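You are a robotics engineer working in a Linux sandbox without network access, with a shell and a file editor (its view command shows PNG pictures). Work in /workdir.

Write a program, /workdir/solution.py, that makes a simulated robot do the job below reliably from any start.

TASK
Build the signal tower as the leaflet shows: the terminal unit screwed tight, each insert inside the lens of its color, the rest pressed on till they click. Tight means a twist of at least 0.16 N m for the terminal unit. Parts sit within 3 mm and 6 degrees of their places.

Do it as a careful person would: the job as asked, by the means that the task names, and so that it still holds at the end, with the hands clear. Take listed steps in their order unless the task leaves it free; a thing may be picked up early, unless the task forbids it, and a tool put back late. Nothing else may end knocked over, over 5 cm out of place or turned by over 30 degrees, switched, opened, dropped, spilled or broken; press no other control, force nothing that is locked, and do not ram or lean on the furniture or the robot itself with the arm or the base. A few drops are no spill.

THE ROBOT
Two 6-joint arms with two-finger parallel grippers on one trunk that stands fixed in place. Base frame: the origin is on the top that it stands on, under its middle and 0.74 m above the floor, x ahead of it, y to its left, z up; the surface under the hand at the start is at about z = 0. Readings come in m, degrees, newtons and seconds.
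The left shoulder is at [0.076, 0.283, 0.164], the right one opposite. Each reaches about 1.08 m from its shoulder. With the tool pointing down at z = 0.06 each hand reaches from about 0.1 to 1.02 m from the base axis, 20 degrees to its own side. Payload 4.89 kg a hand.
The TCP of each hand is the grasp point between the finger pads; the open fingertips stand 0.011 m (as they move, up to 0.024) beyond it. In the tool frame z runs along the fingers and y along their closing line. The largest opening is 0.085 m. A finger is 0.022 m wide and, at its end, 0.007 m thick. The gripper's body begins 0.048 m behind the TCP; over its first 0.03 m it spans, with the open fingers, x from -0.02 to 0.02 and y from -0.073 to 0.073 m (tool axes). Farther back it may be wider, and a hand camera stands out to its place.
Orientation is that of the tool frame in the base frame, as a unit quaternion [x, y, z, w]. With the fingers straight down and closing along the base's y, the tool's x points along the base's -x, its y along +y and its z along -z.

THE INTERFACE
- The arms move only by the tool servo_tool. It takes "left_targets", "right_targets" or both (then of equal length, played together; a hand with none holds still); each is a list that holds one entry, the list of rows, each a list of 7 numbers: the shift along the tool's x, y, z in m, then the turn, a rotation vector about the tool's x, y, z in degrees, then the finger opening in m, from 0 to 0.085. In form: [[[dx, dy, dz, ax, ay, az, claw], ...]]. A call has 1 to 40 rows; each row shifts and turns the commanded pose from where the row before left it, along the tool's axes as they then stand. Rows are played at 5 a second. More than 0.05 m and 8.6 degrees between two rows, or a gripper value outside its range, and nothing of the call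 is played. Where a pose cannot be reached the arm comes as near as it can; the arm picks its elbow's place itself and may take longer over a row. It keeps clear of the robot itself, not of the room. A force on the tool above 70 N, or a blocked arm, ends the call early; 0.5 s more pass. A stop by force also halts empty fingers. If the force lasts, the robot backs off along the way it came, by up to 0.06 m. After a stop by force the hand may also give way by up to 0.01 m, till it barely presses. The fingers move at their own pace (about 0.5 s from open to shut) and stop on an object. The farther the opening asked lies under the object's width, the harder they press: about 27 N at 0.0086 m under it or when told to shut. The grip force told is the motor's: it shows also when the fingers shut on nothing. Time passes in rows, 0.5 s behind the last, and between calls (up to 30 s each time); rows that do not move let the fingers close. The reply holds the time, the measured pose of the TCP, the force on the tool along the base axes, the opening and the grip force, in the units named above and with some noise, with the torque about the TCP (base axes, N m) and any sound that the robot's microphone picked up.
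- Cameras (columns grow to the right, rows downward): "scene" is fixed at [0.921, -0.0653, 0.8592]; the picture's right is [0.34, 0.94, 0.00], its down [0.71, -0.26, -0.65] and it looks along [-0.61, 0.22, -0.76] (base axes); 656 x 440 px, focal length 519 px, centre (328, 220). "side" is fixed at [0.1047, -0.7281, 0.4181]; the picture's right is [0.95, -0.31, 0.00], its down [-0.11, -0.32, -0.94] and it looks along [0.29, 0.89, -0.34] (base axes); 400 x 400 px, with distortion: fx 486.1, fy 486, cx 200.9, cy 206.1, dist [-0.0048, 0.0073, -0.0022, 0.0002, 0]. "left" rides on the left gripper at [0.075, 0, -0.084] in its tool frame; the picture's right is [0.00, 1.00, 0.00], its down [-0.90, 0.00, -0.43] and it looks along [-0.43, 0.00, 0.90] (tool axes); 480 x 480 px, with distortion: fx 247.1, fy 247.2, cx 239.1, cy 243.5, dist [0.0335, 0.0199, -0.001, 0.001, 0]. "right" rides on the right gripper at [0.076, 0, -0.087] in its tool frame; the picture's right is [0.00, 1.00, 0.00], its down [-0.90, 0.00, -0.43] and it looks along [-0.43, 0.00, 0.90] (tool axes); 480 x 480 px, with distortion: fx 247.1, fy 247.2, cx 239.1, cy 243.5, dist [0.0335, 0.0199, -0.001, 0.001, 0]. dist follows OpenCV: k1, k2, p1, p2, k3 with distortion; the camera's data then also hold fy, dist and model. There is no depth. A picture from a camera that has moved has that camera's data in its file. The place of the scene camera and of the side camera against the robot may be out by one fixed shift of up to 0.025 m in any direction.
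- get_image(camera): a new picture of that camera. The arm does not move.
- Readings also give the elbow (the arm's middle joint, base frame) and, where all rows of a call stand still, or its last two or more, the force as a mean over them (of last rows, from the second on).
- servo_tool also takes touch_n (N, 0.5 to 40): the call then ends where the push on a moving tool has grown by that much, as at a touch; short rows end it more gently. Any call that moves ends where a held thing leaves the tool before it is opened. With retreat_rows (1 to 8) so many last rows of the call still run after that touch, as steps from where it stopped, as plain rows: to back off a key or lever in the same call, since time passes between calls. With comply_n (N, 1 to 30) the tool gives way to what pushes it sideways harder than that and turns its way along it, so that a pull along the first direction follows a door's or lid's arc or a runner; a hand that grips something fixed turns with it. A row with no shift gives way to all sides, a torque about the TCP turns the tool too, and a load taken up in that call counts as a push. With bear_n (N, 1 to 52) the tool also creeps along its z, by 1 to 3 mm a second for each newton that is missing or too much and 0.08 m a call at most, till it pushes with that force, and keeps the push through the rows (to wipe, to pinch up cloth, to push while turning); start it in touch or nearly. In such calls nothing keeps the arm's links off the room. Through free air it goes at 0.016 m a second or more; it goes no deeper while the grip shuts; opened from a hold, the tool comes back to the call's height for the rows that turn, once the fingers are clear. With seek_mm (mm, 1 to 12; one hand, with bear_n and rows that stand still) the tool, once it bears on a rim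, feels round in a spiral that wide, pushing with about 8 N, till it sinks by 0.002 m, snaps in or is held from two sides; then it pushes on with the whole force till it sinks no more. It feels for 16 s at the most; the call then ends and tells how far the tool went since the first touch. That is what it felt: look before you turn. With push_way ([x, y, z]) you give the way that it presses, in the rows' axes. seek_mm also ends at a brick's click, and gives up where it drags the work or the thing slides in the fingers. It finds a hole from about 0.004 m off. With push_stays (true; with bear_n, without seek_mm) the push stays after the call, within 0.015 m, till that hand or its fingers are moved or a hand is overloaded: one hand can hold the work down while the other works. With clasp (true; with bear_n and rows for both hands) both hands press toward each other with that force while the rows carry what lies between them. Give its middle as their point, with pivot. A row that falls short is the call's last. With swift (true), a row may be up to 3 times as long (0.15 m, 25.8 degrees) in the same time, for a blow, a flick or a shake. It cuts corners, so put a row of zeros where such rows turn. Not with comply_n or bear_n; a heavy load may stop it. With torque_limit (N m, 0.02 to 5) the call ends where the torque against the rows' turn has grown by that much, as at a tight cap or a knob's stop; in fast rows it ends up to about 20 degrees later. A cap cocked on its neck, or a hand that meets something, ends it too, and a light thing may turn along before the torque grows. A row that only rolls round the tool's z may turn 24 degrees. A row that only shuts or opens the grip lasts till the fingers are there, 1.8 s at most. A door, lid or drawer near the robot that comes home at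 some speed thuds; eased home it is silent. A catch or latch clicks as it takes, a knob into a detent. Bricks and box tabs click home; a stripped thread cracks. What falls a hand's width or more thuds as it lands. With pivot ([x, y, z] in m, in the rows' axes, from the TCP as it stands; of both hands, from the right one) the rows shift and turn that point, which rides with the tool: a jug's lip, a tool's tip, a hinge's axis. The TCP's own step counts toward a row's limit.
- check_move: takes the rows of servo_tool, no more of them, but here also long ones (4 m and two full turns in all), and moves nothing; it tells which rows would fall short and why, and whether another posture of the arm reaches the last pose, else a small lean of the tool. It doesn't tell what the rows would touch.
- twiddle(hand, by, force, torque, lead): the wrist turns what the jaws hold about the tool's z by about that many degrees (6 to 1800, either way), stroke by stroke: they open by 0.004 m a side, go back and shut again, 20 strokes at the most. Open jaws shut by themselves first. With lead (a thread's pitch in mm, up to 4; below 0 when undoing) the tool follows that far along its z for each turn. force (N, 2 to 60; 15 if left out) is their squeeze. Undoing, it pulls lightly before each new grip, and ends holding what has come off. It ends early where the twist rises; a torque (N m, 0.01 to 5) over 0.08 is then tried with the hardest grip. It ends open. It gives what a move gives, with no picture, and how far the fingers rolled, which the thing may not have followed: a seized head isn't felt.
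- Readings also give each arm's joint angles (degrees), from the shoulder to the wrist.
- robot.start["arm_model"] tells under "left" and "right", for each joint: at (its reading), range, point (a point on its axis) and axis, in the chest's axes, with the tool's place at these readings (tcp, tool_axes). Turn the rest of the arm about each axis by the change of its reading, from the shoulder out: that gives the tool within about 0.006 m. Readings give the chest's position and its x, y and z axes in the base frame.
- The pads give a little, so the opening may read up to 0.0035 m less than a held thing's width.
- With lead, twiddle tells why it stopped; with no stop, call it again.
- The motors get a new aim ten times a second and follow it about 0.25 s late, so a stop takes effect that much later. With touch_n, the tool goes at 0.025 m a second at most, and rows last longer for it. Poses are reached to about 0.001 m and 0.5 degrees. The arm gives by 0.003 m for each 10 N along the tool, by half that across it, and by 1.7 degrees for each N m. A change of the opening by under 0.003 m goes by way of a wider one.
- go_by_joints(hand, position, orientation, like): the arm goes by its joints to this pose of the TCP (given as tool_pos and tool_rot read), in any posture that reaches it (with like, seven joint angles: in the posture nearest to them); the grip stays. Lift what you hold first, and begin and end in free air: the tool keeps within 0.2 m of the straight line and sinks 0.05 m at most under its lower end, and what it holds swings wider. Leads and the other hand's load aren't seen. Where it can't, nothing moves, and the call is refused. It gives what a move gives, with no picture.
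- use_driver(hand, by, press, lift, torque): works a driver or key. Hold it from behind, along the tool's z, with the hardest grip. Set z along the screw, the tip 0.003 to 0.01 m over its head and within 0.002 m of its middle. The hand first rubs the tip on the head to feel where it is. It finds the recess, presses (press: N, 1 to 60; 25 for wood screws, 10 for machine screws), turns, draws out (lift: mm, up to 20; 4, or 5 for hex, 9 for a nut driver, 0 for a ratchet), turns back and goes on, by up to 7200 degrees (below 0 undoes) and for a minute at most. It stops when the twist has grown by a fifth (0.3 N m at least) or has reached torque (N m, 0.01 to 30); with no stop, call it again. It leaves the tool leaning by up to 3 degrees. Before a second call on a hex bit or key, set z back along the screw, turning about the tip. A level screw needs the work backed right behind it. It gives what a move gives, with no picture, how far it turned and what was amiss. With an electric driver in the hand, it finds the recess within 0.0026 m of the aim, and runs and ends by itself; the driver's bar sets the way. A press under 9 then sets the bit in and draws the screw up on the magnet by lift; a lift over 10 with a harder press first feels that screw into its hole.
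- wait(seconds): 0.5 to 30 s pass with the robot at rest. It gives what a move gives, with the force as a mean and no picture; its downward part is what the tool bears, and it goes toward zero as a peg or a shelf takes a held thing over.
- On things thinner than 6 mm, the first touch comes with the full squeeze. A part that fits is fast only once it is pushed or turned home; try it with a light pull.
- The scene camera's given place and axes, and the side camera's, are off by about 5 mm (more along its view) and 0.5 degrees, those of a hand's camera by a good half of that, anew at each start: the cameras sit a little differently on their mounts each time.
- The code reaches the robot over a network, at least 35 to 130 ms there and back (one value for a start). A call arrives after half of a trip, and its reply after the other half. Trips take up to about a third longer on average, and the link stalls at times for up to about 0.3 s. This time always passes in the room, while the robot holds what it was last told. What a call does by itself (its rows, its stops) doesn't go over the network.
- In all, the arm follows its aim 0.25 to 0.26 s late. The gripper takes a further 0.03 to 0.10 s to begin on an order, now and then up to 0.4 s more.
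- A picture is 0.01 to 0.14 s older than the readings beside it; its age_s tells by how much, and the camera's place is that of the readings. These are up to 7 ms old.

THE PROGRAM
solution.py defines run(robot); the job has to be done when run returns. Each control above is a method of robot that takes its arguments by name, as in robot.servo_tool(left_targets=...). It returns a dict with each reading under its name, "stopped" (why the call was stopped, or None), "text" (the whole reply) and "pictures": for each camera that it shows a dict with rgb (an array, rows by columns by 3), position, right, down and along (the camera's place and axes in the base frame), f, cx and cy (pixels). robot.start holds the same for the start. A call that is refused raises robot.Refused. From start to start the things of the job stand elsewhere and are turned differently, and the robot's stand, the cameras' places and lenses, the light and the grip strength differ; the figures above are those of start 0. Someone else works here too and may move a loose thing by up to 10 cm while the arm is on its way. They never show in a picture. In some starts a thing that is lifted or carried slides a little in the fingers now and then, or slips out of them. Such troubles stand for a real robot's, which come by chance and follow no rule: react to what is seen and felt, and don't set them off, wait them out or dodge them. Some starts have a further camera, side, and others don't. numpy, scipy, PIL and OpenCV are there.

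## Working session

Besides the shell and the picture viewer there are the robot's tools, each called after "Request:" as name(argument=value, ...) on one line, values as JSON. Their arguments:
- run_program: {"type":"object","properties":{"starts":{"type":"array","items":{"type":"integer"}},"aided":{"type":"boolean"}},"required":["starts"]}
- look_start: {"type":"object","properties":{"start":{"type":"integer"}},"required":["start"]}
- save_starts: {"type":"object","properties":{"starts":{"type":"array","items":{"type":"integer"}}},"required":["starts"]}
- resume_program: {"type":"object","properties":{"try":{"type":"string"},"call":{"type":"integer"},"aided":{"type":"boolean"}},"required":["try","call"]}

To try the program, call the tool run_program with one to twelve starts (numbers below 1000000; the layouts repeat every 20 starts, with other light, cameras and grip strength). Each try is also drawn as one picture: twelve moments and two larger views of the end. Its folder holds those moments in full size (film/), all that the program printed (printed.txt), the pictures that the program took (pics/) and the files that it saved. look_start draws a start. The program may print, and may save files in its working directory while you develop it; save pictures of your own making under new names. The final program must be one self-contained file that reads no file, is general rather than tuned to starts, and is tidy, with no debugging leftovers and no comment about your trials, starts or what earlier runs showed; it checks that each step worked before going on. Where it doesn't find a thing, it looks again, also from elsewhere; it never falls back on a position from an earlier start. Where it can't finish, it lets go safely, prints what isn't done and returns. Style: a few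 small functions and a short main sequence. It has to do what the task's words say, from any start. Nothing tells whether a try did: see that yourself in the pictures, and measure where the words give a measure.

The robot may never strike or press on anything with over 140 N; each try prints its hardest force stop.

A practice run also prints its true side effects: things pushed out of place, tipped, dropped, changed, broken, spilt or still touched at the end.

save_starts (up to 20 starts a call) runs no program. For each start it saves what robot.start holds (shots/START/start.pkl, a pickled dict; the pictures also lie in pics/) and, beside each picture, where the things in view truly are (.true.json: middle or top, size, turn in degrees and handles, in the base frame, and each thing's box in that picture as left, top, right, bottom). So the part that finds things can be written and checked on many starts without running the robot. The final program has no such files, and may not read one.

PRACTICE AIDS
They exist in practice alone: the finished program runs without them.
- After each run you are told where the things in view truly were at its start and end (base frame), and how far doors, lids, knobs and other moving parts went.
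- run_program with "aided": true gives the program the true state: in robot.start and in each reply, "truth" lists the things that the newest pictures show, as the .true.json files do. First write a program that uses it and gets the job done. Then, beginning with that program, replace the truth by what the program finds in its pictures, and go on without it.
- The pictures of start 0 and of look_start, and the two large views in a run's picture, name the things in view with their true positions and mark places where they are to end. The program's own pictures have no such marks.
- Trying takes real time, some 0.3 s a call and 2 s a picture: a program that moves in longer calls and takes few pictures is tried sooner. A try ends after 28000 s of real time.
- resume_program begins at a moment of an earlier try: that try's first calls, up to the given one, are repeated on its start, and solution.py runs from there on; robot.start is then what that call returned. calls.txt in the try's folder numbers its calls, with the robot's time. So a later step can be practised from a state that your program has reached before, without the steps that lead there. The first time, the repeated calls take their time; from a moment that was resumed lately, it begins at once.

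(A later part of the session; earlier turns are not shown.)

Request:
run_program(starts=[312,313,314,315,316,317,318,319,320,321,322,323])

```text
start 312: the program ran to its end; ended at 671 s after 350 calls; force stops 0; side effects: none; picture: runs/044_start312/film.png
truly, at the start (base frame, m): led insert middle [0.345, 0.033, 0.016], turned 29.0 degrees; led insert middle [0.253, 0.236, 0.016], turned 71.0 degrees; led insert middle [0.303, 0.176, 0.024], turned -164.0 degrees; terminal unit middle [0.456, 0.32, 0.022], turned -36.0 degrees; lens module middle [0.193, 0.151, 0.026], turned -57.0 degrees; lens module middle [0.582, 0.002, 0.026], turned 146.0 degrees; lens module middle [0.528, 0.124, 0.026], turned 105.0 degrees; buzzer middle [0.243, 0.364, 0.019], turned 1.0 degrees; top cap middle [0.345, -0.235, 0.01], turned -16.0 degrees; leaflet middle [0.632, 0.415, 0.133], turned -83.0 degrees; lamp stand middle [0.38, 0.44, 0.006], turned -90.0 degrees
truly, at the end (base frame, m): led insert middle [0.31, 0.149, 0.082], turned 44.0 degrees; led insert middle [0.31, 0.15, 0.126], turned 56.0 degrees; led insert middle [0.31, 0.15, 0.17], turned -164.0 degrees; terminal unit middle [0.31, 0.15, 0.052], turned -63.0 degrees; lens module middle [0.31, 0.15, 0.092], turned -72.0 degrees; lens module middle [0.31, 0.15, 0.136], turned 177.0 degrees; lens module middle [0.31, 0.15, 0.18], turned 119.0 degrees; buzzer middle [0.31, 0.15, 0.217], turned -14.0 degrees; top cap middle [0.31, 0.15, 0.238], turned 33.0 degrees
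the top cap is not between the fingers; trying again
the top cap is not as it was; trying again
The signal tower is built.

start 313: the program ran to its end; ended at 673 s after 343 calls; force stops 0; side effects: none; picture: runs/044_start313/film.png
truly, at the start (base frame, m): led insert middle [0.274, 0.158, 0.016], turned 100.0 degrees; led insert middle [0.313, 0.178, 0.016], turned 68.0 degrees; led insert middle [0.294, 0.31, 0.016], turned -124.0 degrees; terminal unit middle [0.142, 0.14, 0.022], turned -137.0 degrees; lens module middle [0.035, -0.155, 0.026], turned 135.0 degrees; lens module middle [0.027, -0.247, 0.026], turned 84.0 degrees; lens module middle [0.248, 0.045, 0.026], turned 152.0 degrees; buzzer middle [0.099, 0.248, 0.019], turned -49.0 degrees; top cap middle [0.241, -0.209, 0.01], turned -127.0 degrees; leaflet middle [0.484, 0.281, 0.133], turned -93.0 degrees; lamp stand middle [0.23, 0.29, 0.006], turned -90.0 degrees
truly, at the end (base frame, m): led insert middle [0.16, 0.0, 0.082], turned 100.0 degrees; led insert middle [0.16, 0.0, 0.126], turned 37.0 degrees; led insert middle [0.16, 0.001, 0.17], turned -125.0 degrees; terminal unit middle [0.16, 0.0, 0.052], turned -120.0 degrees; lens module middle [0.16, 0.0, 0.092], turned 153.0 degrees; lens module middle [0.16, 0.0, 0.136], turned 99.0 degrees; lens module middle [0.16, 0.0, 0.18], turned 153.0 degrees; buzzer middle [0.16, 0.0, 0.217], turned -64.0 degrees; top cap middle [0.16, 0.0, 0.238], turned -82.0 degrees
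the green lens is not as it was; trying again
the green lens is not as it was; trying again
The signal tower is built.

start 314: the program ran to its end; ended at 612 s after 310 calls; force stops 0; side effects: none; picture: runs/044_start314/film.png
truly, at the start (base frame, m): led insert middle [0.212, -0.027, 0.016], turned 50.0 degrees; led insert middle [0.32, 0.212, 0.016], turned 94.0 degrees; led insert middle [0.482, 0.264, 0.016], turned -19.0 degrees; terminal unit middle [0.397, 0.154, 0.022], turned 145.0 degrees; lens module middle [0.276, -0.361, 0.026], turned 49.0 degrees; lens module middle [0.406, -0.089, 0.026], turned 175.0 degrees; lens module middle [0.399, -0.32, 0.026], turned 36.0 degrees; buzzer middle [0.227, 0.154, 0.019], turned -79.0 degrees; top cap middle [0.241, -0.242, 0.01], turned -116.0 degrees; leaflet middle [0.645, 0.233, 0.133], turned -86.0 degrees
truly, at the end (base frame, m): led insert middle [0.31, 0.05, 0.082], turned 51.0 degrees; led insert middle [0.311, 0.05, 0.126], turned 64.0 degrees; led insert middle [0.31, 0.049, 0.17], turned -49.0 degrees; terminal unit middle [0.31, 0.05, 0.052], turned 148.0 degrees; lens module middle [0.31, 0.05, 0.092], turned 79.0 degrees; lens module middle [0.31, 0.05, 0.136], turned 174.0 degrees; lens module middle [0.31, 0.05, 0.18], turned 52.0 degrees; buzzer middle [0.31, 0.05, 0.217], turned -79.0 degrees; top cap middle [0.31, 0.05, 0.238], turned -84.0 degrees; lamp stand middle [0.38, 0.34, 0.006], turned -90.0 degrees; leaflet middle [0.645, 0.233, 0.133], turned -86.0 degrees
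The signal tower is built.

start 315: the program ran to its end; ended at 644 s after 343 calls; force stops 0; side effects: none; picture: runs/044_start315/film.png
truly, at the start (base frame, m): led insert middle [0.434, 0.219, 0.016], turned 152.0 degrees; led insert middle [0.404, 0.548, 0.016], turned -100.0 degrees; led insert middle [0.192, 0.224, 0.016], turned 52.0 degrees; terminal unit middle [0.466, 0.093, 0.022], turned 79.0 degrees; lens module middle [0.481, -0.196, 0.026], turned 28.0 degrees; lens module middle [0.184, -0.149, 0.026], turned 80.0 degrees; lens module middle [0.232, -0.006, 0.026], turned -117.0 degrees; buzzer middle [0.181, 0.36, 0.019], turned 117.0 degrees; top cap middle [0.516, -0.092, 0.01], turned -119.0 degrees; leaflet middle [0.568, 0.497, 0.133], turned -85.0 degrees; lamp stand middle [0.38, 0.44, 0.006], turned -90.0 degrees
truly, at the end (base frame, m): led insert middle [0.31, 0.15, 0.082], turned 151.0 degrees; led insert middle [0.31, 0.15, 0.126], turned -160.0 degrees; led insert middle [0.31, 0.15, 0.17], turned 37.0 degrees; terminal unit middle [0.31, 0.15, 0.052], turned 126.0 degrees; lens module middle [0.31, 0.15, 0.092], turned 72.0 degrees; lens module middle [0.31, 0.15, 0.136], turned 126.0 degrees; lens module middle [0.31, 0.15, 0.18], turned -117.0 degrees; buzzer middle [0.31, 0.15, 0.217], turned 42.0 degrees; top cap middle [0.31, 0.15, 0.238], turned -104.0 degrees; lamp stand middle [0.38, 0.44, 0.006], turned -90.0 degrees; leaflet middle [0.568, 0.497, 0.133], turned -85.0 degrees
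The signal tower is built.

start 316: the program ran to its end; ended at 647 s after 318 calls; force stops 0; side effects: none; picture: runs/044_start316/film.png
truly, at the start (base frame, m): led insert middle [0.35, -0.153, 0.016], turned -143.0 degrees; led insert middle [0.277, 0.017, 0.016], turned 143.0 degrees; led insert middle [0.34, 0.323, 0.016], turned -60.0 degrees; terminal unit middle [0.264, 0.327, 0.022], turned 39.0 degrees; lens module middle [0.269, -0.532, 0.026], turned 134.0 degrees; lens module middle [0.209, -0.257, 0.026], turned -176.0 degrees; lens module middle [0.4, -0.269, 0.026], turned 168.0 degrees; buzzer middle [0.212, 0.195, 0.019], turned 69.0 degrees; top cap middle [0.224, -0.371, 0.01], turned -176.0 degrees; leaflet middle [0.516, 0.162, 0.133], turned -89.0 degrees; lamp stand middle [0.33, 0.19, 0.006], turned -90.0 degrees
truly, at the end (base frame, m): led insert middle [0.26, -0.101, 0.082], turned -127.0 degrees; led insert middle [0.26, -0.1, 0.126], turned 128.0 degrees; led insert middle [0.26, -0.1, 0.17], turned -135.0 degrees; terminal unit middle [0.26, -0.1, 0.052], turned 12.0 degrees; lens module middle [0.26, -0.1, 0.092], turned -120.0 degrees; lens module middle [0.26, -0.1, 0.136], turned -162.0 degrees; lens module middle [0.26, -0.1, 0.18], turned 169.0 degrees; buzzer middle [0.26, -0.1, 0.217], turned 39.0 degrees; top cap middle [0.26, -0.1, 0.238], turned -160.0 degrees; leaflet middle [0.516, 0.162, 0.133], turned -89.0 degrees; lamp stand middle [0.33, 0.19, 0.006], turned -90.0 degrees
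the red insert is not between the fingers; trying again
the red insert is not as it was; trying again
The signal tower is built.

start 317: the program ran to its end; ended at 572 s after 308 calls; force stops 0; side effects: none; picture: runs/044_start317/film.png
truly, at the start (base frame, m): led insert middle [0.317, 0.262, 0.016], turned 77.0 degrees; led insert middle [0.228, 0.255, 0.016], turned -42.0 degrees; led insert middle [0.476, 0.147, 0.016], turned -68.0 degrees; terminal unit middle [0.473, 0.292, 0.022], turned -175.0 degrees; lens module middle [0.267, -0.166, 0.026], turned -28.0 degrees; lens module middle [0.441, -0.081, 0.026], turned 68.0 degrees; lens module middle [0.156, -0.008, 0.026], turned -93.0 degrees; buzzer middle [0.408, 0.041, 0.019], turned 58.0 degrees; top cap middle [0.509, -0.213, 0.01], turned -81.0 degrees; leaflet middle [0.652, 0.291, 0.133], turned -94.0 degrees; lamp stand middle [0.38, 0.34, 0.006], turned -90.0 degrees
truly, at the end (base frame, m): led insert middle [0.31, 0.05, 0.082], turned 62.0 degrees; led insert middle [0.31, 0.049, 0.126], turned -57.0 degrees; led insert middle [0.31, 0.049, 0.17], turned -68.0 degrees; terminal unit middle [0.31, 0.05, 0.052], turned 158.0 degrees; lens module middle [0.31, 0.05, 0.092], turned -12.0 degrees; lens module middle [0.31, 0.05, 0.136], turned 82.0 degrees; lens module middle [0.31, 0.05, 0.18], turned -108.0 degrees; buzzer middle [0.31, 0.05, 0.217], turned 72.0 degrees; top cap middle [0.31, 0.05, 0.238], turned -35.0 degrees
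the terminal unit is not as it was; trying again
The signal tower is built.

start 318: the program ran to its end; ended at 655 s after 314 calls; force stops 0; side effects: none; picture: runs/044_start318/film.png
truly, at the start (base frame, m): led insert middle [0.274, 0.322, 0.016], turned -108.0 degrees; led insert middle [0.179, 0.211, 0.016], turned -40.0 degrees; led insert middle [0.373, -0.098, 0.016], turned -160.0 degrees; terminal unit middle [0.108, -0.007, 0.022], turned 175.0 degrees; lens module middle [0.158, -0.248, 0.026], turned -62.0 degrees; lens module middle [0.288, -0.566, 0.026], turned -84.0 degrees; lens module middle [0.264, -0.284, 0.026], turned -29.0 degrees; buzzer middle [0.34, -0.018, 0.019], turned 128.0 degrees; top cap middle [0.408, -0.357, 0.01], turned -130.0 degrees; leaflet middle [0.516, 0.061, 0.133], turned -90.0 degrees; lamp stand middle [0.33, 0.19, 0.006], turned -90.0 degrees
truly, at the end (base frame, m): led insert middle [0.261, -0.1, 0.126], turned -70.0 degrees; led insert middle [0.26, -0.1, 0.17], turned -144.0 degrees; terminal unit middle [0.26, -0.1, 0.052], turned 132.0 degrees; lens module middle [0.26, -0.1, 0.092], turned -47.0 degrees; lens module middle [0.26, -0.1, 0.136], turned 20.0 degrees; lens module middle [0.26, -0.1, 0.18], turned -14.0 degrees; buzzer middle [0.26, -0.1, 0.217], turned 112.0 degrees; top cap middle [0.26, -0.1, 0.238], turned -85.0 degrees
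The signal tower is built.

start 319: the program ran to its end; ended at 595 s after 308 calls; force stops 0; side effects: none; picture: runs/044_start319/film.png
truly, at the start (base frame, m): led insert middle [0.409, 0.064, 0.016], turned 73.0 degrees; led insert middle [0.256, 0.302, 0.016], turned 131.0 degrees; led insert middle [0.467, 0.252, 0.016], turned 23.0 degrees; terminal unit middle [0.385, -0.055, 0.022], turned 161.0 degrees; lens module middle [0.294, -0.091, 0.026], turned -40.0 degrees; lens module middle [0.332, 0.169, 0.026], turned 156.0 degrees; lens module middle [0.15, -0.31, 0.026], turned 119.0 degrees; buzzer middle [0.174, 0.219, 0.019], turned 20.0 degrees; top cap middle [0.37, -0.223, 0.01], turned 87.0 degrees; leaflet middle [0.67, 0.189, 0.133], turned -94.0 degrees; lamp stand middle [0.38, 0.34, 0.006], turned -90.0 degrees
truly, at the end (base frame, m): led insert middle [0.31, 0.05, 0.082], turned 74.0 degrees; led insert middle [0.311, 0.05, 0.126], turned 116.0 degrees; led insert middle [0.31, 0.05, 0.17], turned 23.0 degrees; terminal unit middle [0.31, 0.05, 0.052], turned -152.0 degrees; lens module middle [0.31, 0.05, 0.092], turned -26.0 degrees; lens module middle [0.31, 0.05, 0.136], turned 155.0 degrees; lens module middle [0.31, 0.05, 0.18], turned 180.0 degrees; buzzer middle [0.31, 0.05, 0.217], turned -13.0 degrees; top cap middle [0.31, 0.05, 0.238], turned 117.0 degrees
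the buzzer is not as it was; trying again
The signal tower is built.

start 320: the program ran to its end; ended at 576 s after 305 calls; force stops 0; side effects: none; picture: runs/044_start320/film.png
truly, at the start (base frame, m): led insert middle [0.435, 0.139, 0.016], turned 86.0 degrees; led insert middle [0.392, 0.283, 0.016], turned -23.0 degrees; led insert middle [0.345, 0.268, 0.016], turned -13.0 degrees; terminal unit middle [0.137, 0.122, 0.022], turned -35.0 degrees; lens module middle [0.434, -0.265, 0.026], turned -169.0 degrees; lens module middle [0.338, -0.165, 0.026], turned 75.0 degrees; lens module middle [0.412, 0.212, 0.026], turned 38.0 degrees; buzzer middle [0.265, 0.322, 0.019], turned -108.0 degrees; top cap middle [0.323, 0.027, 0.01], turned -7.0 degrees; leaflet middle [0.569, 0.498, 0.133], turned -78.0 degrees; lamp stand middle [0.38, 0.44, 0.006], turned -90.0 degrees
truly, at the end (base frame, m): led insert middle [0.31, 0.15, 0.082], turned 100.0 degrees; led insert middle [0.309, 0.15, 0.126], turned -22.0 degrees; led insert middle [0.31, 0.15, 0.17], turned -13.0 degrees; terminal unit middle [0.31, 0.15, 0.052], turned -17.0 degrees; lens module middle [0.31, 0.15, 0.092], turned -123.0 degrees; lens module middle [0.31, 0.15, 0.136], turned 103.0 degrees; lens module middle [0.31, 0.15, 0.18], turned 39.0 degrees; buzzer middle [0.31, 0.15, 0.217], turned -117.0 degrees; top cap middle [0.31, 0.15, 0.238], turned 8.0 degrees
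The signal tower is built.

start 321: the program ran to its end; ended at 603 s after 308 calls; force stops 0; side effects: none; picture: runs/044_start321/film.png
truly, at the start (base frame, m): led insert middle [0.262, -0.115, 0.016], turned -2.0 degrees; led insert middle [0.257, 0.269, 0.016], turned -162.0 degrees; led insert middle [0.019, 0.251, 0.016], turned 77.0 degrees; terminal unit middle [0.307, 0.091, 0.022], turned 112.0 degrees; lens module middle [0.174, -0.097, 0.026], turned -168.0 degrees; lens module middle [0.307, -0.17, 0.026], turned -4.0 degrees; lens module middle [0.216, -0.406, 0.026], turned 8.0 degrees; buzzer middle [0.138, 0.154, 0.019], turned -29.0 degrees; top cap middle [0.496, -0.172, 0.01], turned -175.0 degrees; leaflet middle [0.478, 0.32, 0.133], turned -90.0 degrees; lamp stand middle [0.33, 0.29, 0.006], turned -90.0 degrees
truly, at the end (base frame, m): led insert middle [0.26, 0.0, 0.082], turned 13.0 degrees; led insert middle [0.26, 0.0, 0.126], turned -177.0 degrees; led insert middle [0.26, -0.001, 0.17], turned 49.0 degrees; terminal unit middle [0.26, 0.0, 0.052], turned 116.0 degrees; lens module middle [0.26, 0.0, 0.092], turned -169.0 degrees; lens module middle [0.26, 0.0, 0.136], turned 27.0 degrees; lens module middle [0.26, 0.0, 0.18], turned 114.0 degrees; buzzer middle [0.26, 0.0, 0.217], turned -29.0 degrees; top cap middle [0.26, 0.0, 0.238], turned 175.0 degrees; leaflet middle [0.478, 0.32, 0.133], turned -90.0 degrees; lamp stand middle [0.33, 0.29, 0.006], turned -90.0 degrees
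The signal tower is built.

start 322: the program ran to its end; ended at 643 s after 326 calls; force stops 0; side effects: none; picture: runs/044_start322/film.png
truly, at the start (base frame, m): led insert middle [0.412, 0.259, 0.016], turned 92.0 degrees; led insert middle [0.229, 0.345, 0.016], turned -141.0 degrees; led insert middle [0.248, 0.048, 0.016], turned -134.0 degrees; terminal unit middle [0.389, -0.01, 0.022], turned 57.0 degrees; lens module middle [0.399, -0.314, 0.026], turned -89.0 degrees; lens module middle [0.158, -0.124, 0.026], turned -55.0 degrees; lens module middle [0.163, -0.229, 0.026], turned 68.0 degrees; buzzer middle [0.067, 0.225, 0.019], turned 80.0 degrees; top cap middle [0.316, -0.269, 0.01], turned -89.0 degrees; leaflet middle [0.582, 0.124, 0.133], turned -96.0 degrees; lamp stand middle [0.33, 0.24, 0.006], turned -90.0 degrees
truly, at the end (base frame, m): led insert middle [0.26, -0.05, 0.082], turned 77.0 degrees; led insert middle [0.26, -0.05, 0.126], turned -170.0 degrees; led insert middle [0.26, -0.05, 0.17], turned -150.0 degrees; terminal unit middle [0.26, -0.05, 0.052], turned 29.0 degrees; lens module middle [0.26, -0.05, 0.092], turned -45.0 degrees; lens module middle [0.26, -0.05, 0.136], turned -55.0 degrees; lens module middle [0.26, -0.05, 0.18], turned 84.0 degrees; buzzer middle [0.26, -0.05, 0.217], turned 50.0 degrees; top cap middle [0.26, -0.05, 0.238], turned -43.0 degrees
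The signal tower is built.

start 323: the program ran to its end; ended at 734 s after 394 calls; force stops 0; side effects: none; picture: runs/044_start323/film.png
truly, at the start (base frame, m): led insert middle [0.324, 0.145, 0.016], turned -176.0 degrees; led insert middle [0.226, -0.024, 0.016], turned 20.0 degrees; led insert middle [0.435, -0.024, 0.016], turned 9.0 degrees; terminal unit middle [0.352, -0.152, 0.022], turned -8.0 degrees; lens module middle [0.476, -0.188, 0.026], turned 46.0 degrees; lens module middle [0.439, -0.395, 0.026], turned -172.0 degrees; lens module middle [0.364, 0.076, 0.026], turned 2.0 degrees; buzzer middle [0.181, 0.233, 0.019], turned 32.0 degrees; top cap middle [0.074, -0.194, 0.01], turned -178.0 degrees; leaflet middle [0.609, 0.286, 0.133], turned -92.0 degrees; lamp stand middle [0.38, 0.24, 0.006], turned -90.0 degrees
truly, at the end (base frame, m): led insert middle [0.31, -0.051, 0.082], turned 169.0 degrees; led insert middle [0.31, -0.05, 0.126], turned 5.0 degrees; led insert middle [0.31, -0.05, 0.17], turned 5.0 degrees; terminal unit middle [0.31, -0.05, 0.052], turned 5.0 degrees; lens module middle [0.31, -0.05, 0.092], turned 78.0 degrees; lens module middle [0.31, -0.05, 0.136], turned -113.0 degrees; lens module middle [0.31, -0.05, 0.18], turned 2.0 degrees; buzzer middle [0.31, -0.05, 0.217], turned 2.0 degrees; top cap middle [0.31, -0.05, 0.238], turned 167.0 degrees
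the terminal unit is not as it was; trying again
the terminal unit slipped out of the fingers; trying again
the green lens does not go into its place; trying again
The signal tower is built.
```

```bash
cd /workdir; cmp solution.py tmp/final_v2.py && echo same; ls runs/044_start318 runs/044_start318/film; ls runs/044_start318/pics | tail -20; cat runs/044_start318/printed.txt; tail -5 runs/044_start318/calls.txt; grep -n twiddle runs/044_start3*/calls.txt | cut -c1-220
```

```text
same
runs/044_start318:
calls.txt
film
film.png
pics
printed.txt
solution.py

runs/044_start318/film:
00_0s.png
01_23s.png
02_57s.png
03_77s.png
04_132s.png
05_156s.png
06_261s.png
07_312s.png
08_388s.png
09_458s.png
10_580s.png
11_655s.png
262_right.json
262_right.png
269_left.json
269_left.png
274_left.json
274_left.png
292_left.json
292_left.png
295_left.json
295_left.png
300_left.json
300_left.png
318_left.json
318_left.png
325_right.json
325_right.png
330_right.json
330_right.png
348_right.json
348_right.png
The signal tower is built.
310 652.0 s servo_tool
311 652.1 s get_image
312 653.0 s servo_tool
313 653.2 s check_move
314 655.4 s servo_tool
runs/044_start312/calls.txt:106:106 227.0 s twiddle
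runs/044_start312/calls.txt:107:107 272.9 s twiddle
runs/044_start313/calls.txt:84:84 184.8 s twiddle
runs/044_start313/calls.txt:85:85 230.8 s twiddle
runs/044_start314/calls.txt:90:90 199.7 s twiddle
runs/044_start314/calls.txt:91:91 245.4 s twiddle
runs/044_start315/calls.txt:89:89 177.2 s twiddle
runs/044_start315/calls.txt:90:90 221.8 s twiddle
runs/044_start316/calls.txt:88:88 208.9 s twiddle
runs/044_start316/calls.txt:89:89 255.2 s twiddle
runs/044_start317/calls.txt:94:94 193.8 s twiddle
runs/044_start317/calls.txt:95:95 238.5 s twiddle
runs/044_start318/calls.txt:87:87 188.3 s twiddle
runs/044_start318/calls.txt:88:88 234.7 s twiddle
runs/044_start319/calls.txt:90:90 191.6 s twiddle
runs/044_start319/calls.txt:91:91 236.8 s twiddle
runs/044_start320/calls.txt:89:89 182.9 s twiddle
runs/044_start320/calls.txt:90:90 227.2 s twiddle
runs/044_start321/calls.txt:90:90 200.3 s twiddle
runs/044_start321/calls.txt:91:91 245.9 s twiddle
runs/044_start322/calls.txt:90:90 199.6 s twiddle
runs/044_start322/calls.txt:91:91 246.1 s twiddle
runs/044_start323/calls.txt:116:116 243.7 s twiddle
runs/044_start323/calls.txt:117:117 289.9 s twiddle
```

View /workdir/runs/044_start318/film.png

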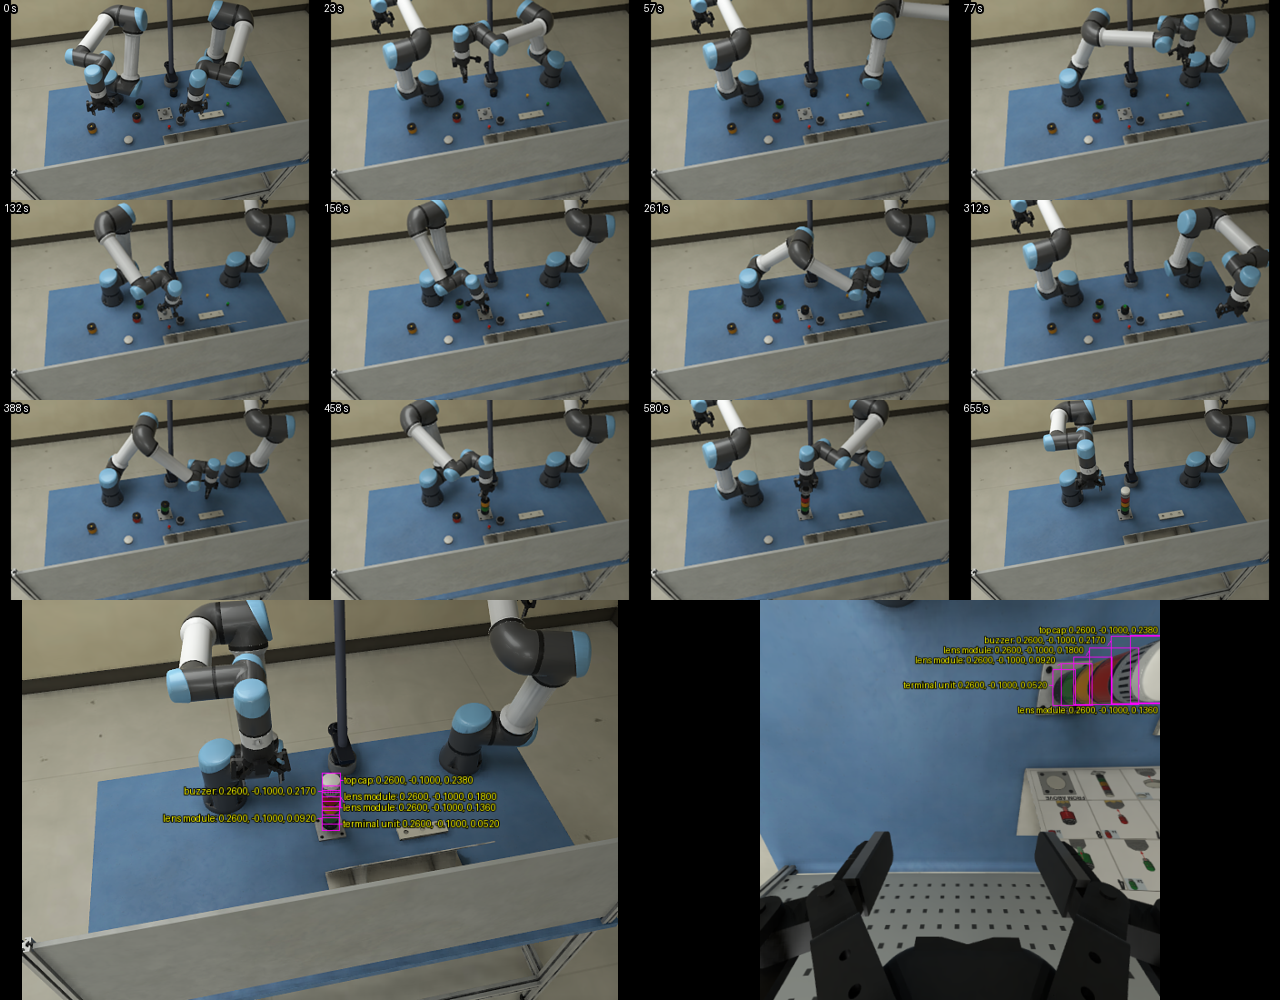

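```bash
cd /workdir; ls runs/044_start318/pics/*.png | xargs -n1 basename | tr '\n' ' '; echo; grep -n get_image runs/044_start318/calls.txt | awk '{print $2}' | tr '\n' ' '; echo
python3 - <<'EOF'
import glob, cv2, numpy as np
tiles=[]
for s in range(312,324):
    f=sorted(glob.glob(f'runs/044_start{s}/film/*.png'))[-1]
    im=cv2.imread(f); h,w=im.shape[:2]
    c=im[int(h*0.22):int(h*0.78), int(w*0.2):int(w*0.85)]
    c=cv2.resize(c,(426,246),interpolation=cv2.INTER_CUBIC)
    cv2.putText(c,str(s),(4,18),0,0.6,(0,255,255),2); tiles.append(c)
cv2.imwrite('tmp/ends44.png', np.vstack([np.hstack(tiles[i:i+3]) for i in range(0,12,3)]))
ps=sorted(glob.glob('runs/044_start318/pics/*.png'))
ps=ps[-24:-12]
t=[]
for p in ps:
    im=cv2.resize(cv2.imread(p),(320,320)); cv2.putText(im,p.split('/')[-1],(4,18),0,0.6,(0,255,255),2); t.append(im)
cv2.imwrite('tmp/g318.png', np.vstack([np.hstack(t[i:i+4]) for i in range(0,12,4)]))
EOF
```

```text
000_left.png 000_right.png 000_scene.png 000_side.png 013_left.png 016_left.png 020_left.png 023_left.png 027_left.png 031_left.png 034_left.png 038_left.png 041_left.png 050_right.png 053_right.png 057_right.png 060_right.png 064_right.png 067_right.png 071_right.png 074_right.png 078_right.png 081_right.png 085_right.png 091_right.png 118_right.png 121_right.png 127_right.png 145_right.png 153_left.png 158_left.png 177_left.png 185_right.png 191_right.png 209_right.png 212_right.png 217_right.png 236_right.png 239_right.png 244_right.png 262_right.png 269_left.png 274_left.png 292_left.png 295_left.png 300_left.png 318_left.png 325_right.png 330_right.png 348_right.png 
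16.1 19.3 22.8 25.5 33.9 37.0 40.0 44.6 47.5 70.0 73.2 76.8 79.5 86.1 89.2 92.3 95.4 98.5 101.5 133.9 139.7 250.1 256.5 262.2 290.6 320.0 325.8 351.7 383.3 389.3 417.6 425.1 431.0 459.6 464.6 470.2 498.1 523.5 529.0 557.3 562.5 568.3 597.1 616.6 622.4 652.1 
```

View /workdir/tmp/ends44.png

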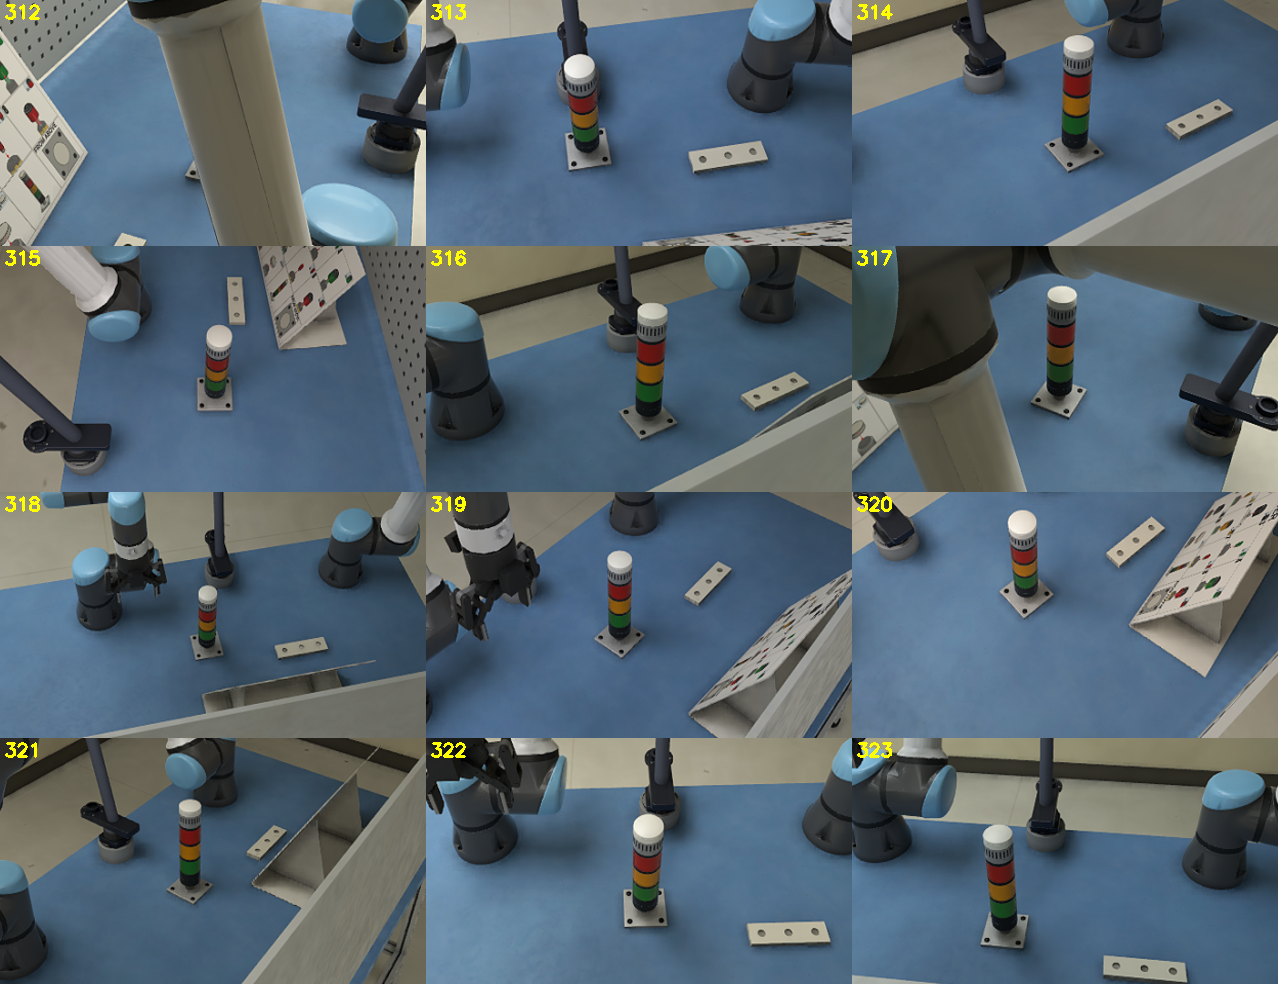

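View /workdir/tmp/g318.png

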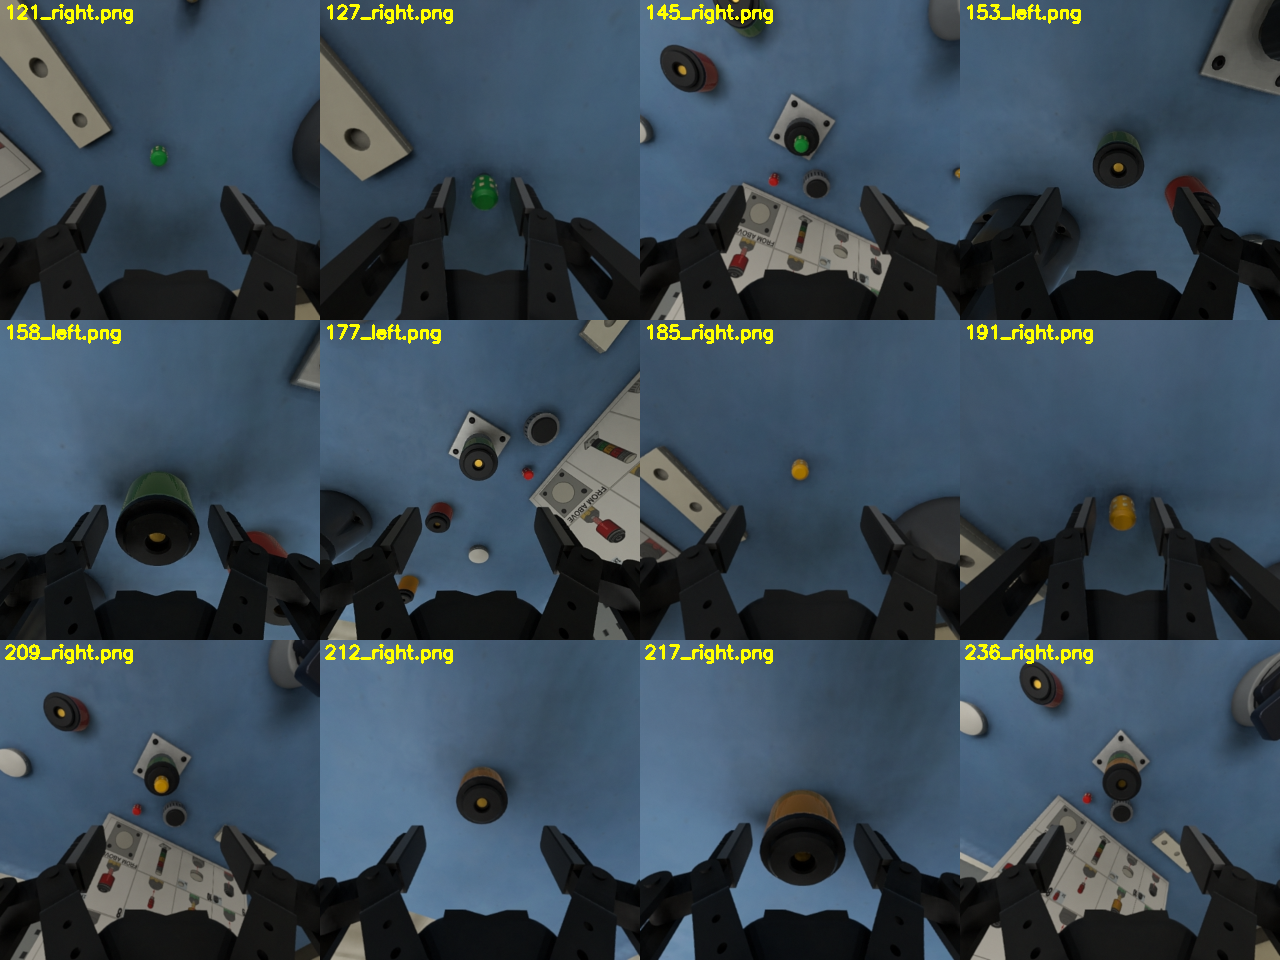

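```bash
cd /workdir; ls runs/044_start323/pics/*.png | xargs -n1 basename | tr '\n' ' '; echo; python3 - <<'EOF'
import glob, cv2, numpy as np
ps=sorted(glob.glob('runs/044_start323/pics/*.png'))
ps=[p for p in ps if not p.split('/')[-1].startswith('000')][19:39]
t=[]
for p in ps:
    im=cv2.resize(cv2.imread(p),(270,270)); cv2.putText(im,p.split('/')[-1],(4,18),0,0.6,(0,255,255),2); t.append(im)
cv2.imwrite('tmp/g323.png', np.vstack([np.hstack(t[i:i+5]) for i in range(0,20,5)]))
im=cv2.imread('runs/044_start312/film.png'); cv2.imwrite('tmp/e312.png', im[400:])
EOF
```

```text
000_left.png 000_right.png 000_scene.png 000_side.png 013_left.png 016_left.png 020_left.png 024_left.png 028_left.png 031_left.png 035_left.png 038_left.png 042_left.png 045_left.png 054_right.png 057_right.png 061_right.png 064_right.png 068_right.png 071_right.png 075_right.png 078_right.png 082_right.png 085_right.png 089_right.png 094_right.png 100_right.png 109_right.png 112_right.png 116_right.png 120_right.png 125_right.png 151_right.png 155_right.png 160_right.png 178_right.png 182_right.png 187_right.png 205_right.png 214_right.png 217_right.png 222_right.png 240_right.png 244_right.png 249_right.png 267_right.png 270_right.png 275_right.png 294_right.png 297_right.png 302_right.png 322_right.png 337_right.png 353_right.png 356_right.png 361_right.png 379_right.png 382_right.png 387_right.png 405_right.png 408_right.png 413_right.png 431_right.png 
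```

View /workdir/tmp/e312.png

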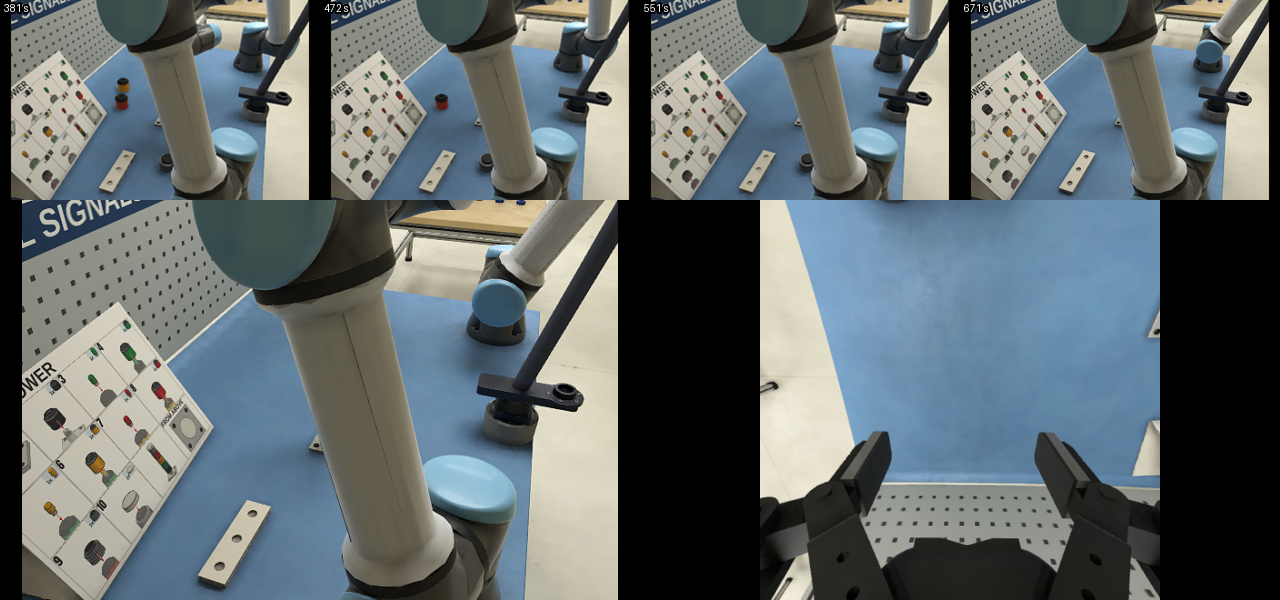

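View /workdir/tmp/g323.png

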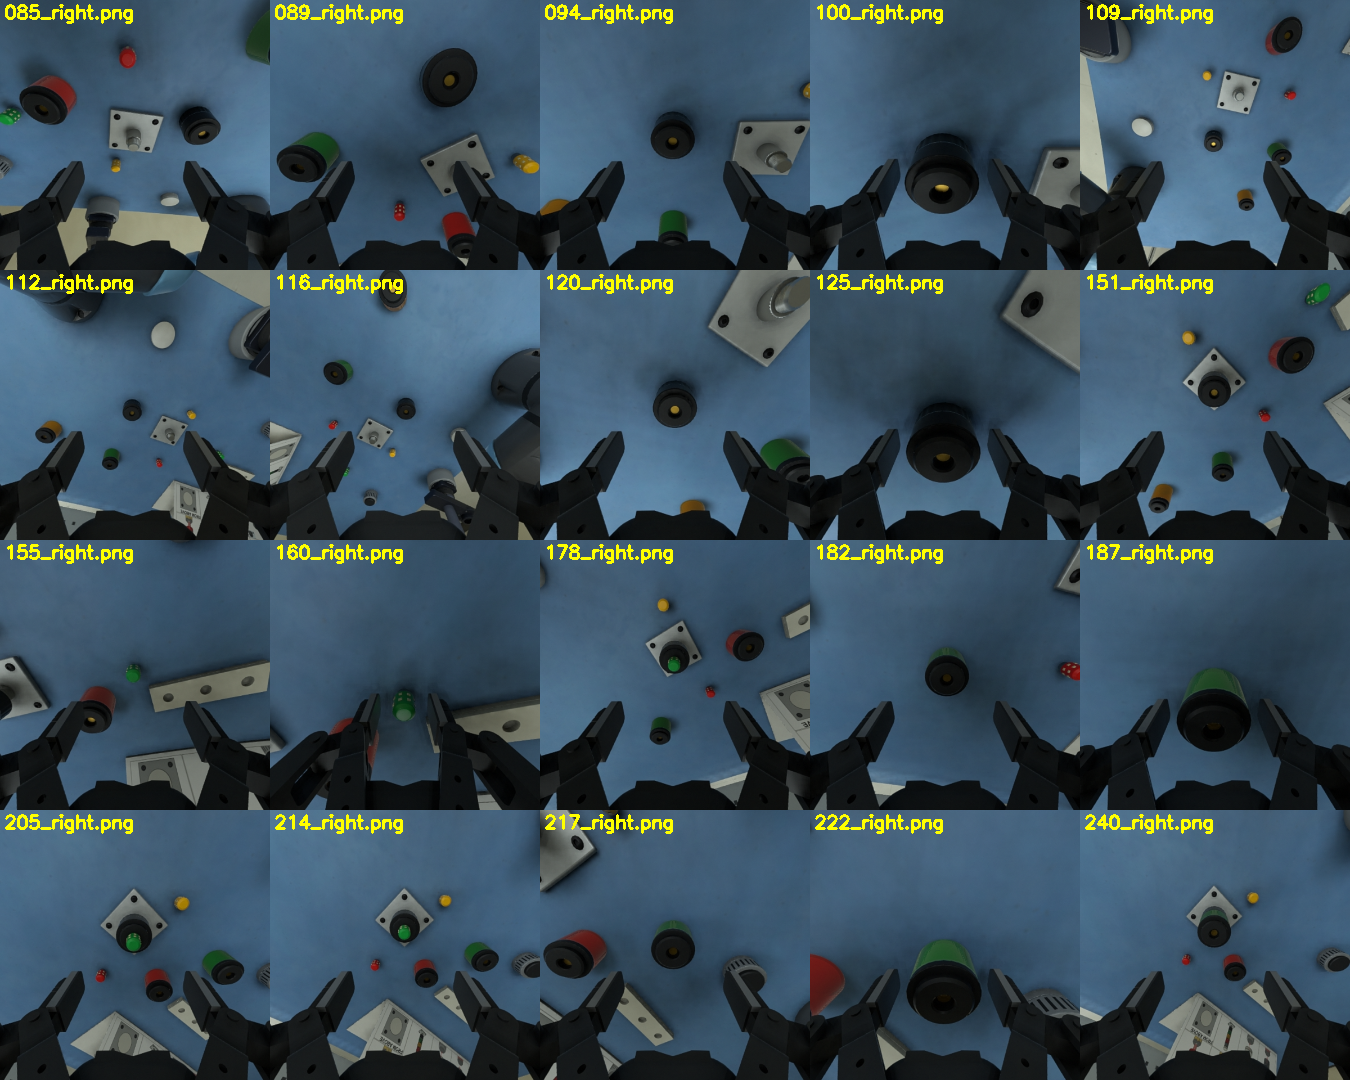

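```bash
cd /workdir; python3 - <<'EOF'
import glob, cv2, numpy as np
ps=sorted(glob.glob('runs/044_start312/pics/*.png'))[-30:]
t=[]
for p in ps:
    im=cv2.resize(cv2.imread(p)[40:360,80:400],(220,220)); cv2.putText(im,p.split('/')[-1],(4,16),0,0.5,(0,255,255),2); t.append(im)
cv2.imwrite('tmp/g312.png', np.vstack([np.hstack(t[i:i+6]) for i in range(0,30,6)]))
EOF
```

```text
(no output)
```

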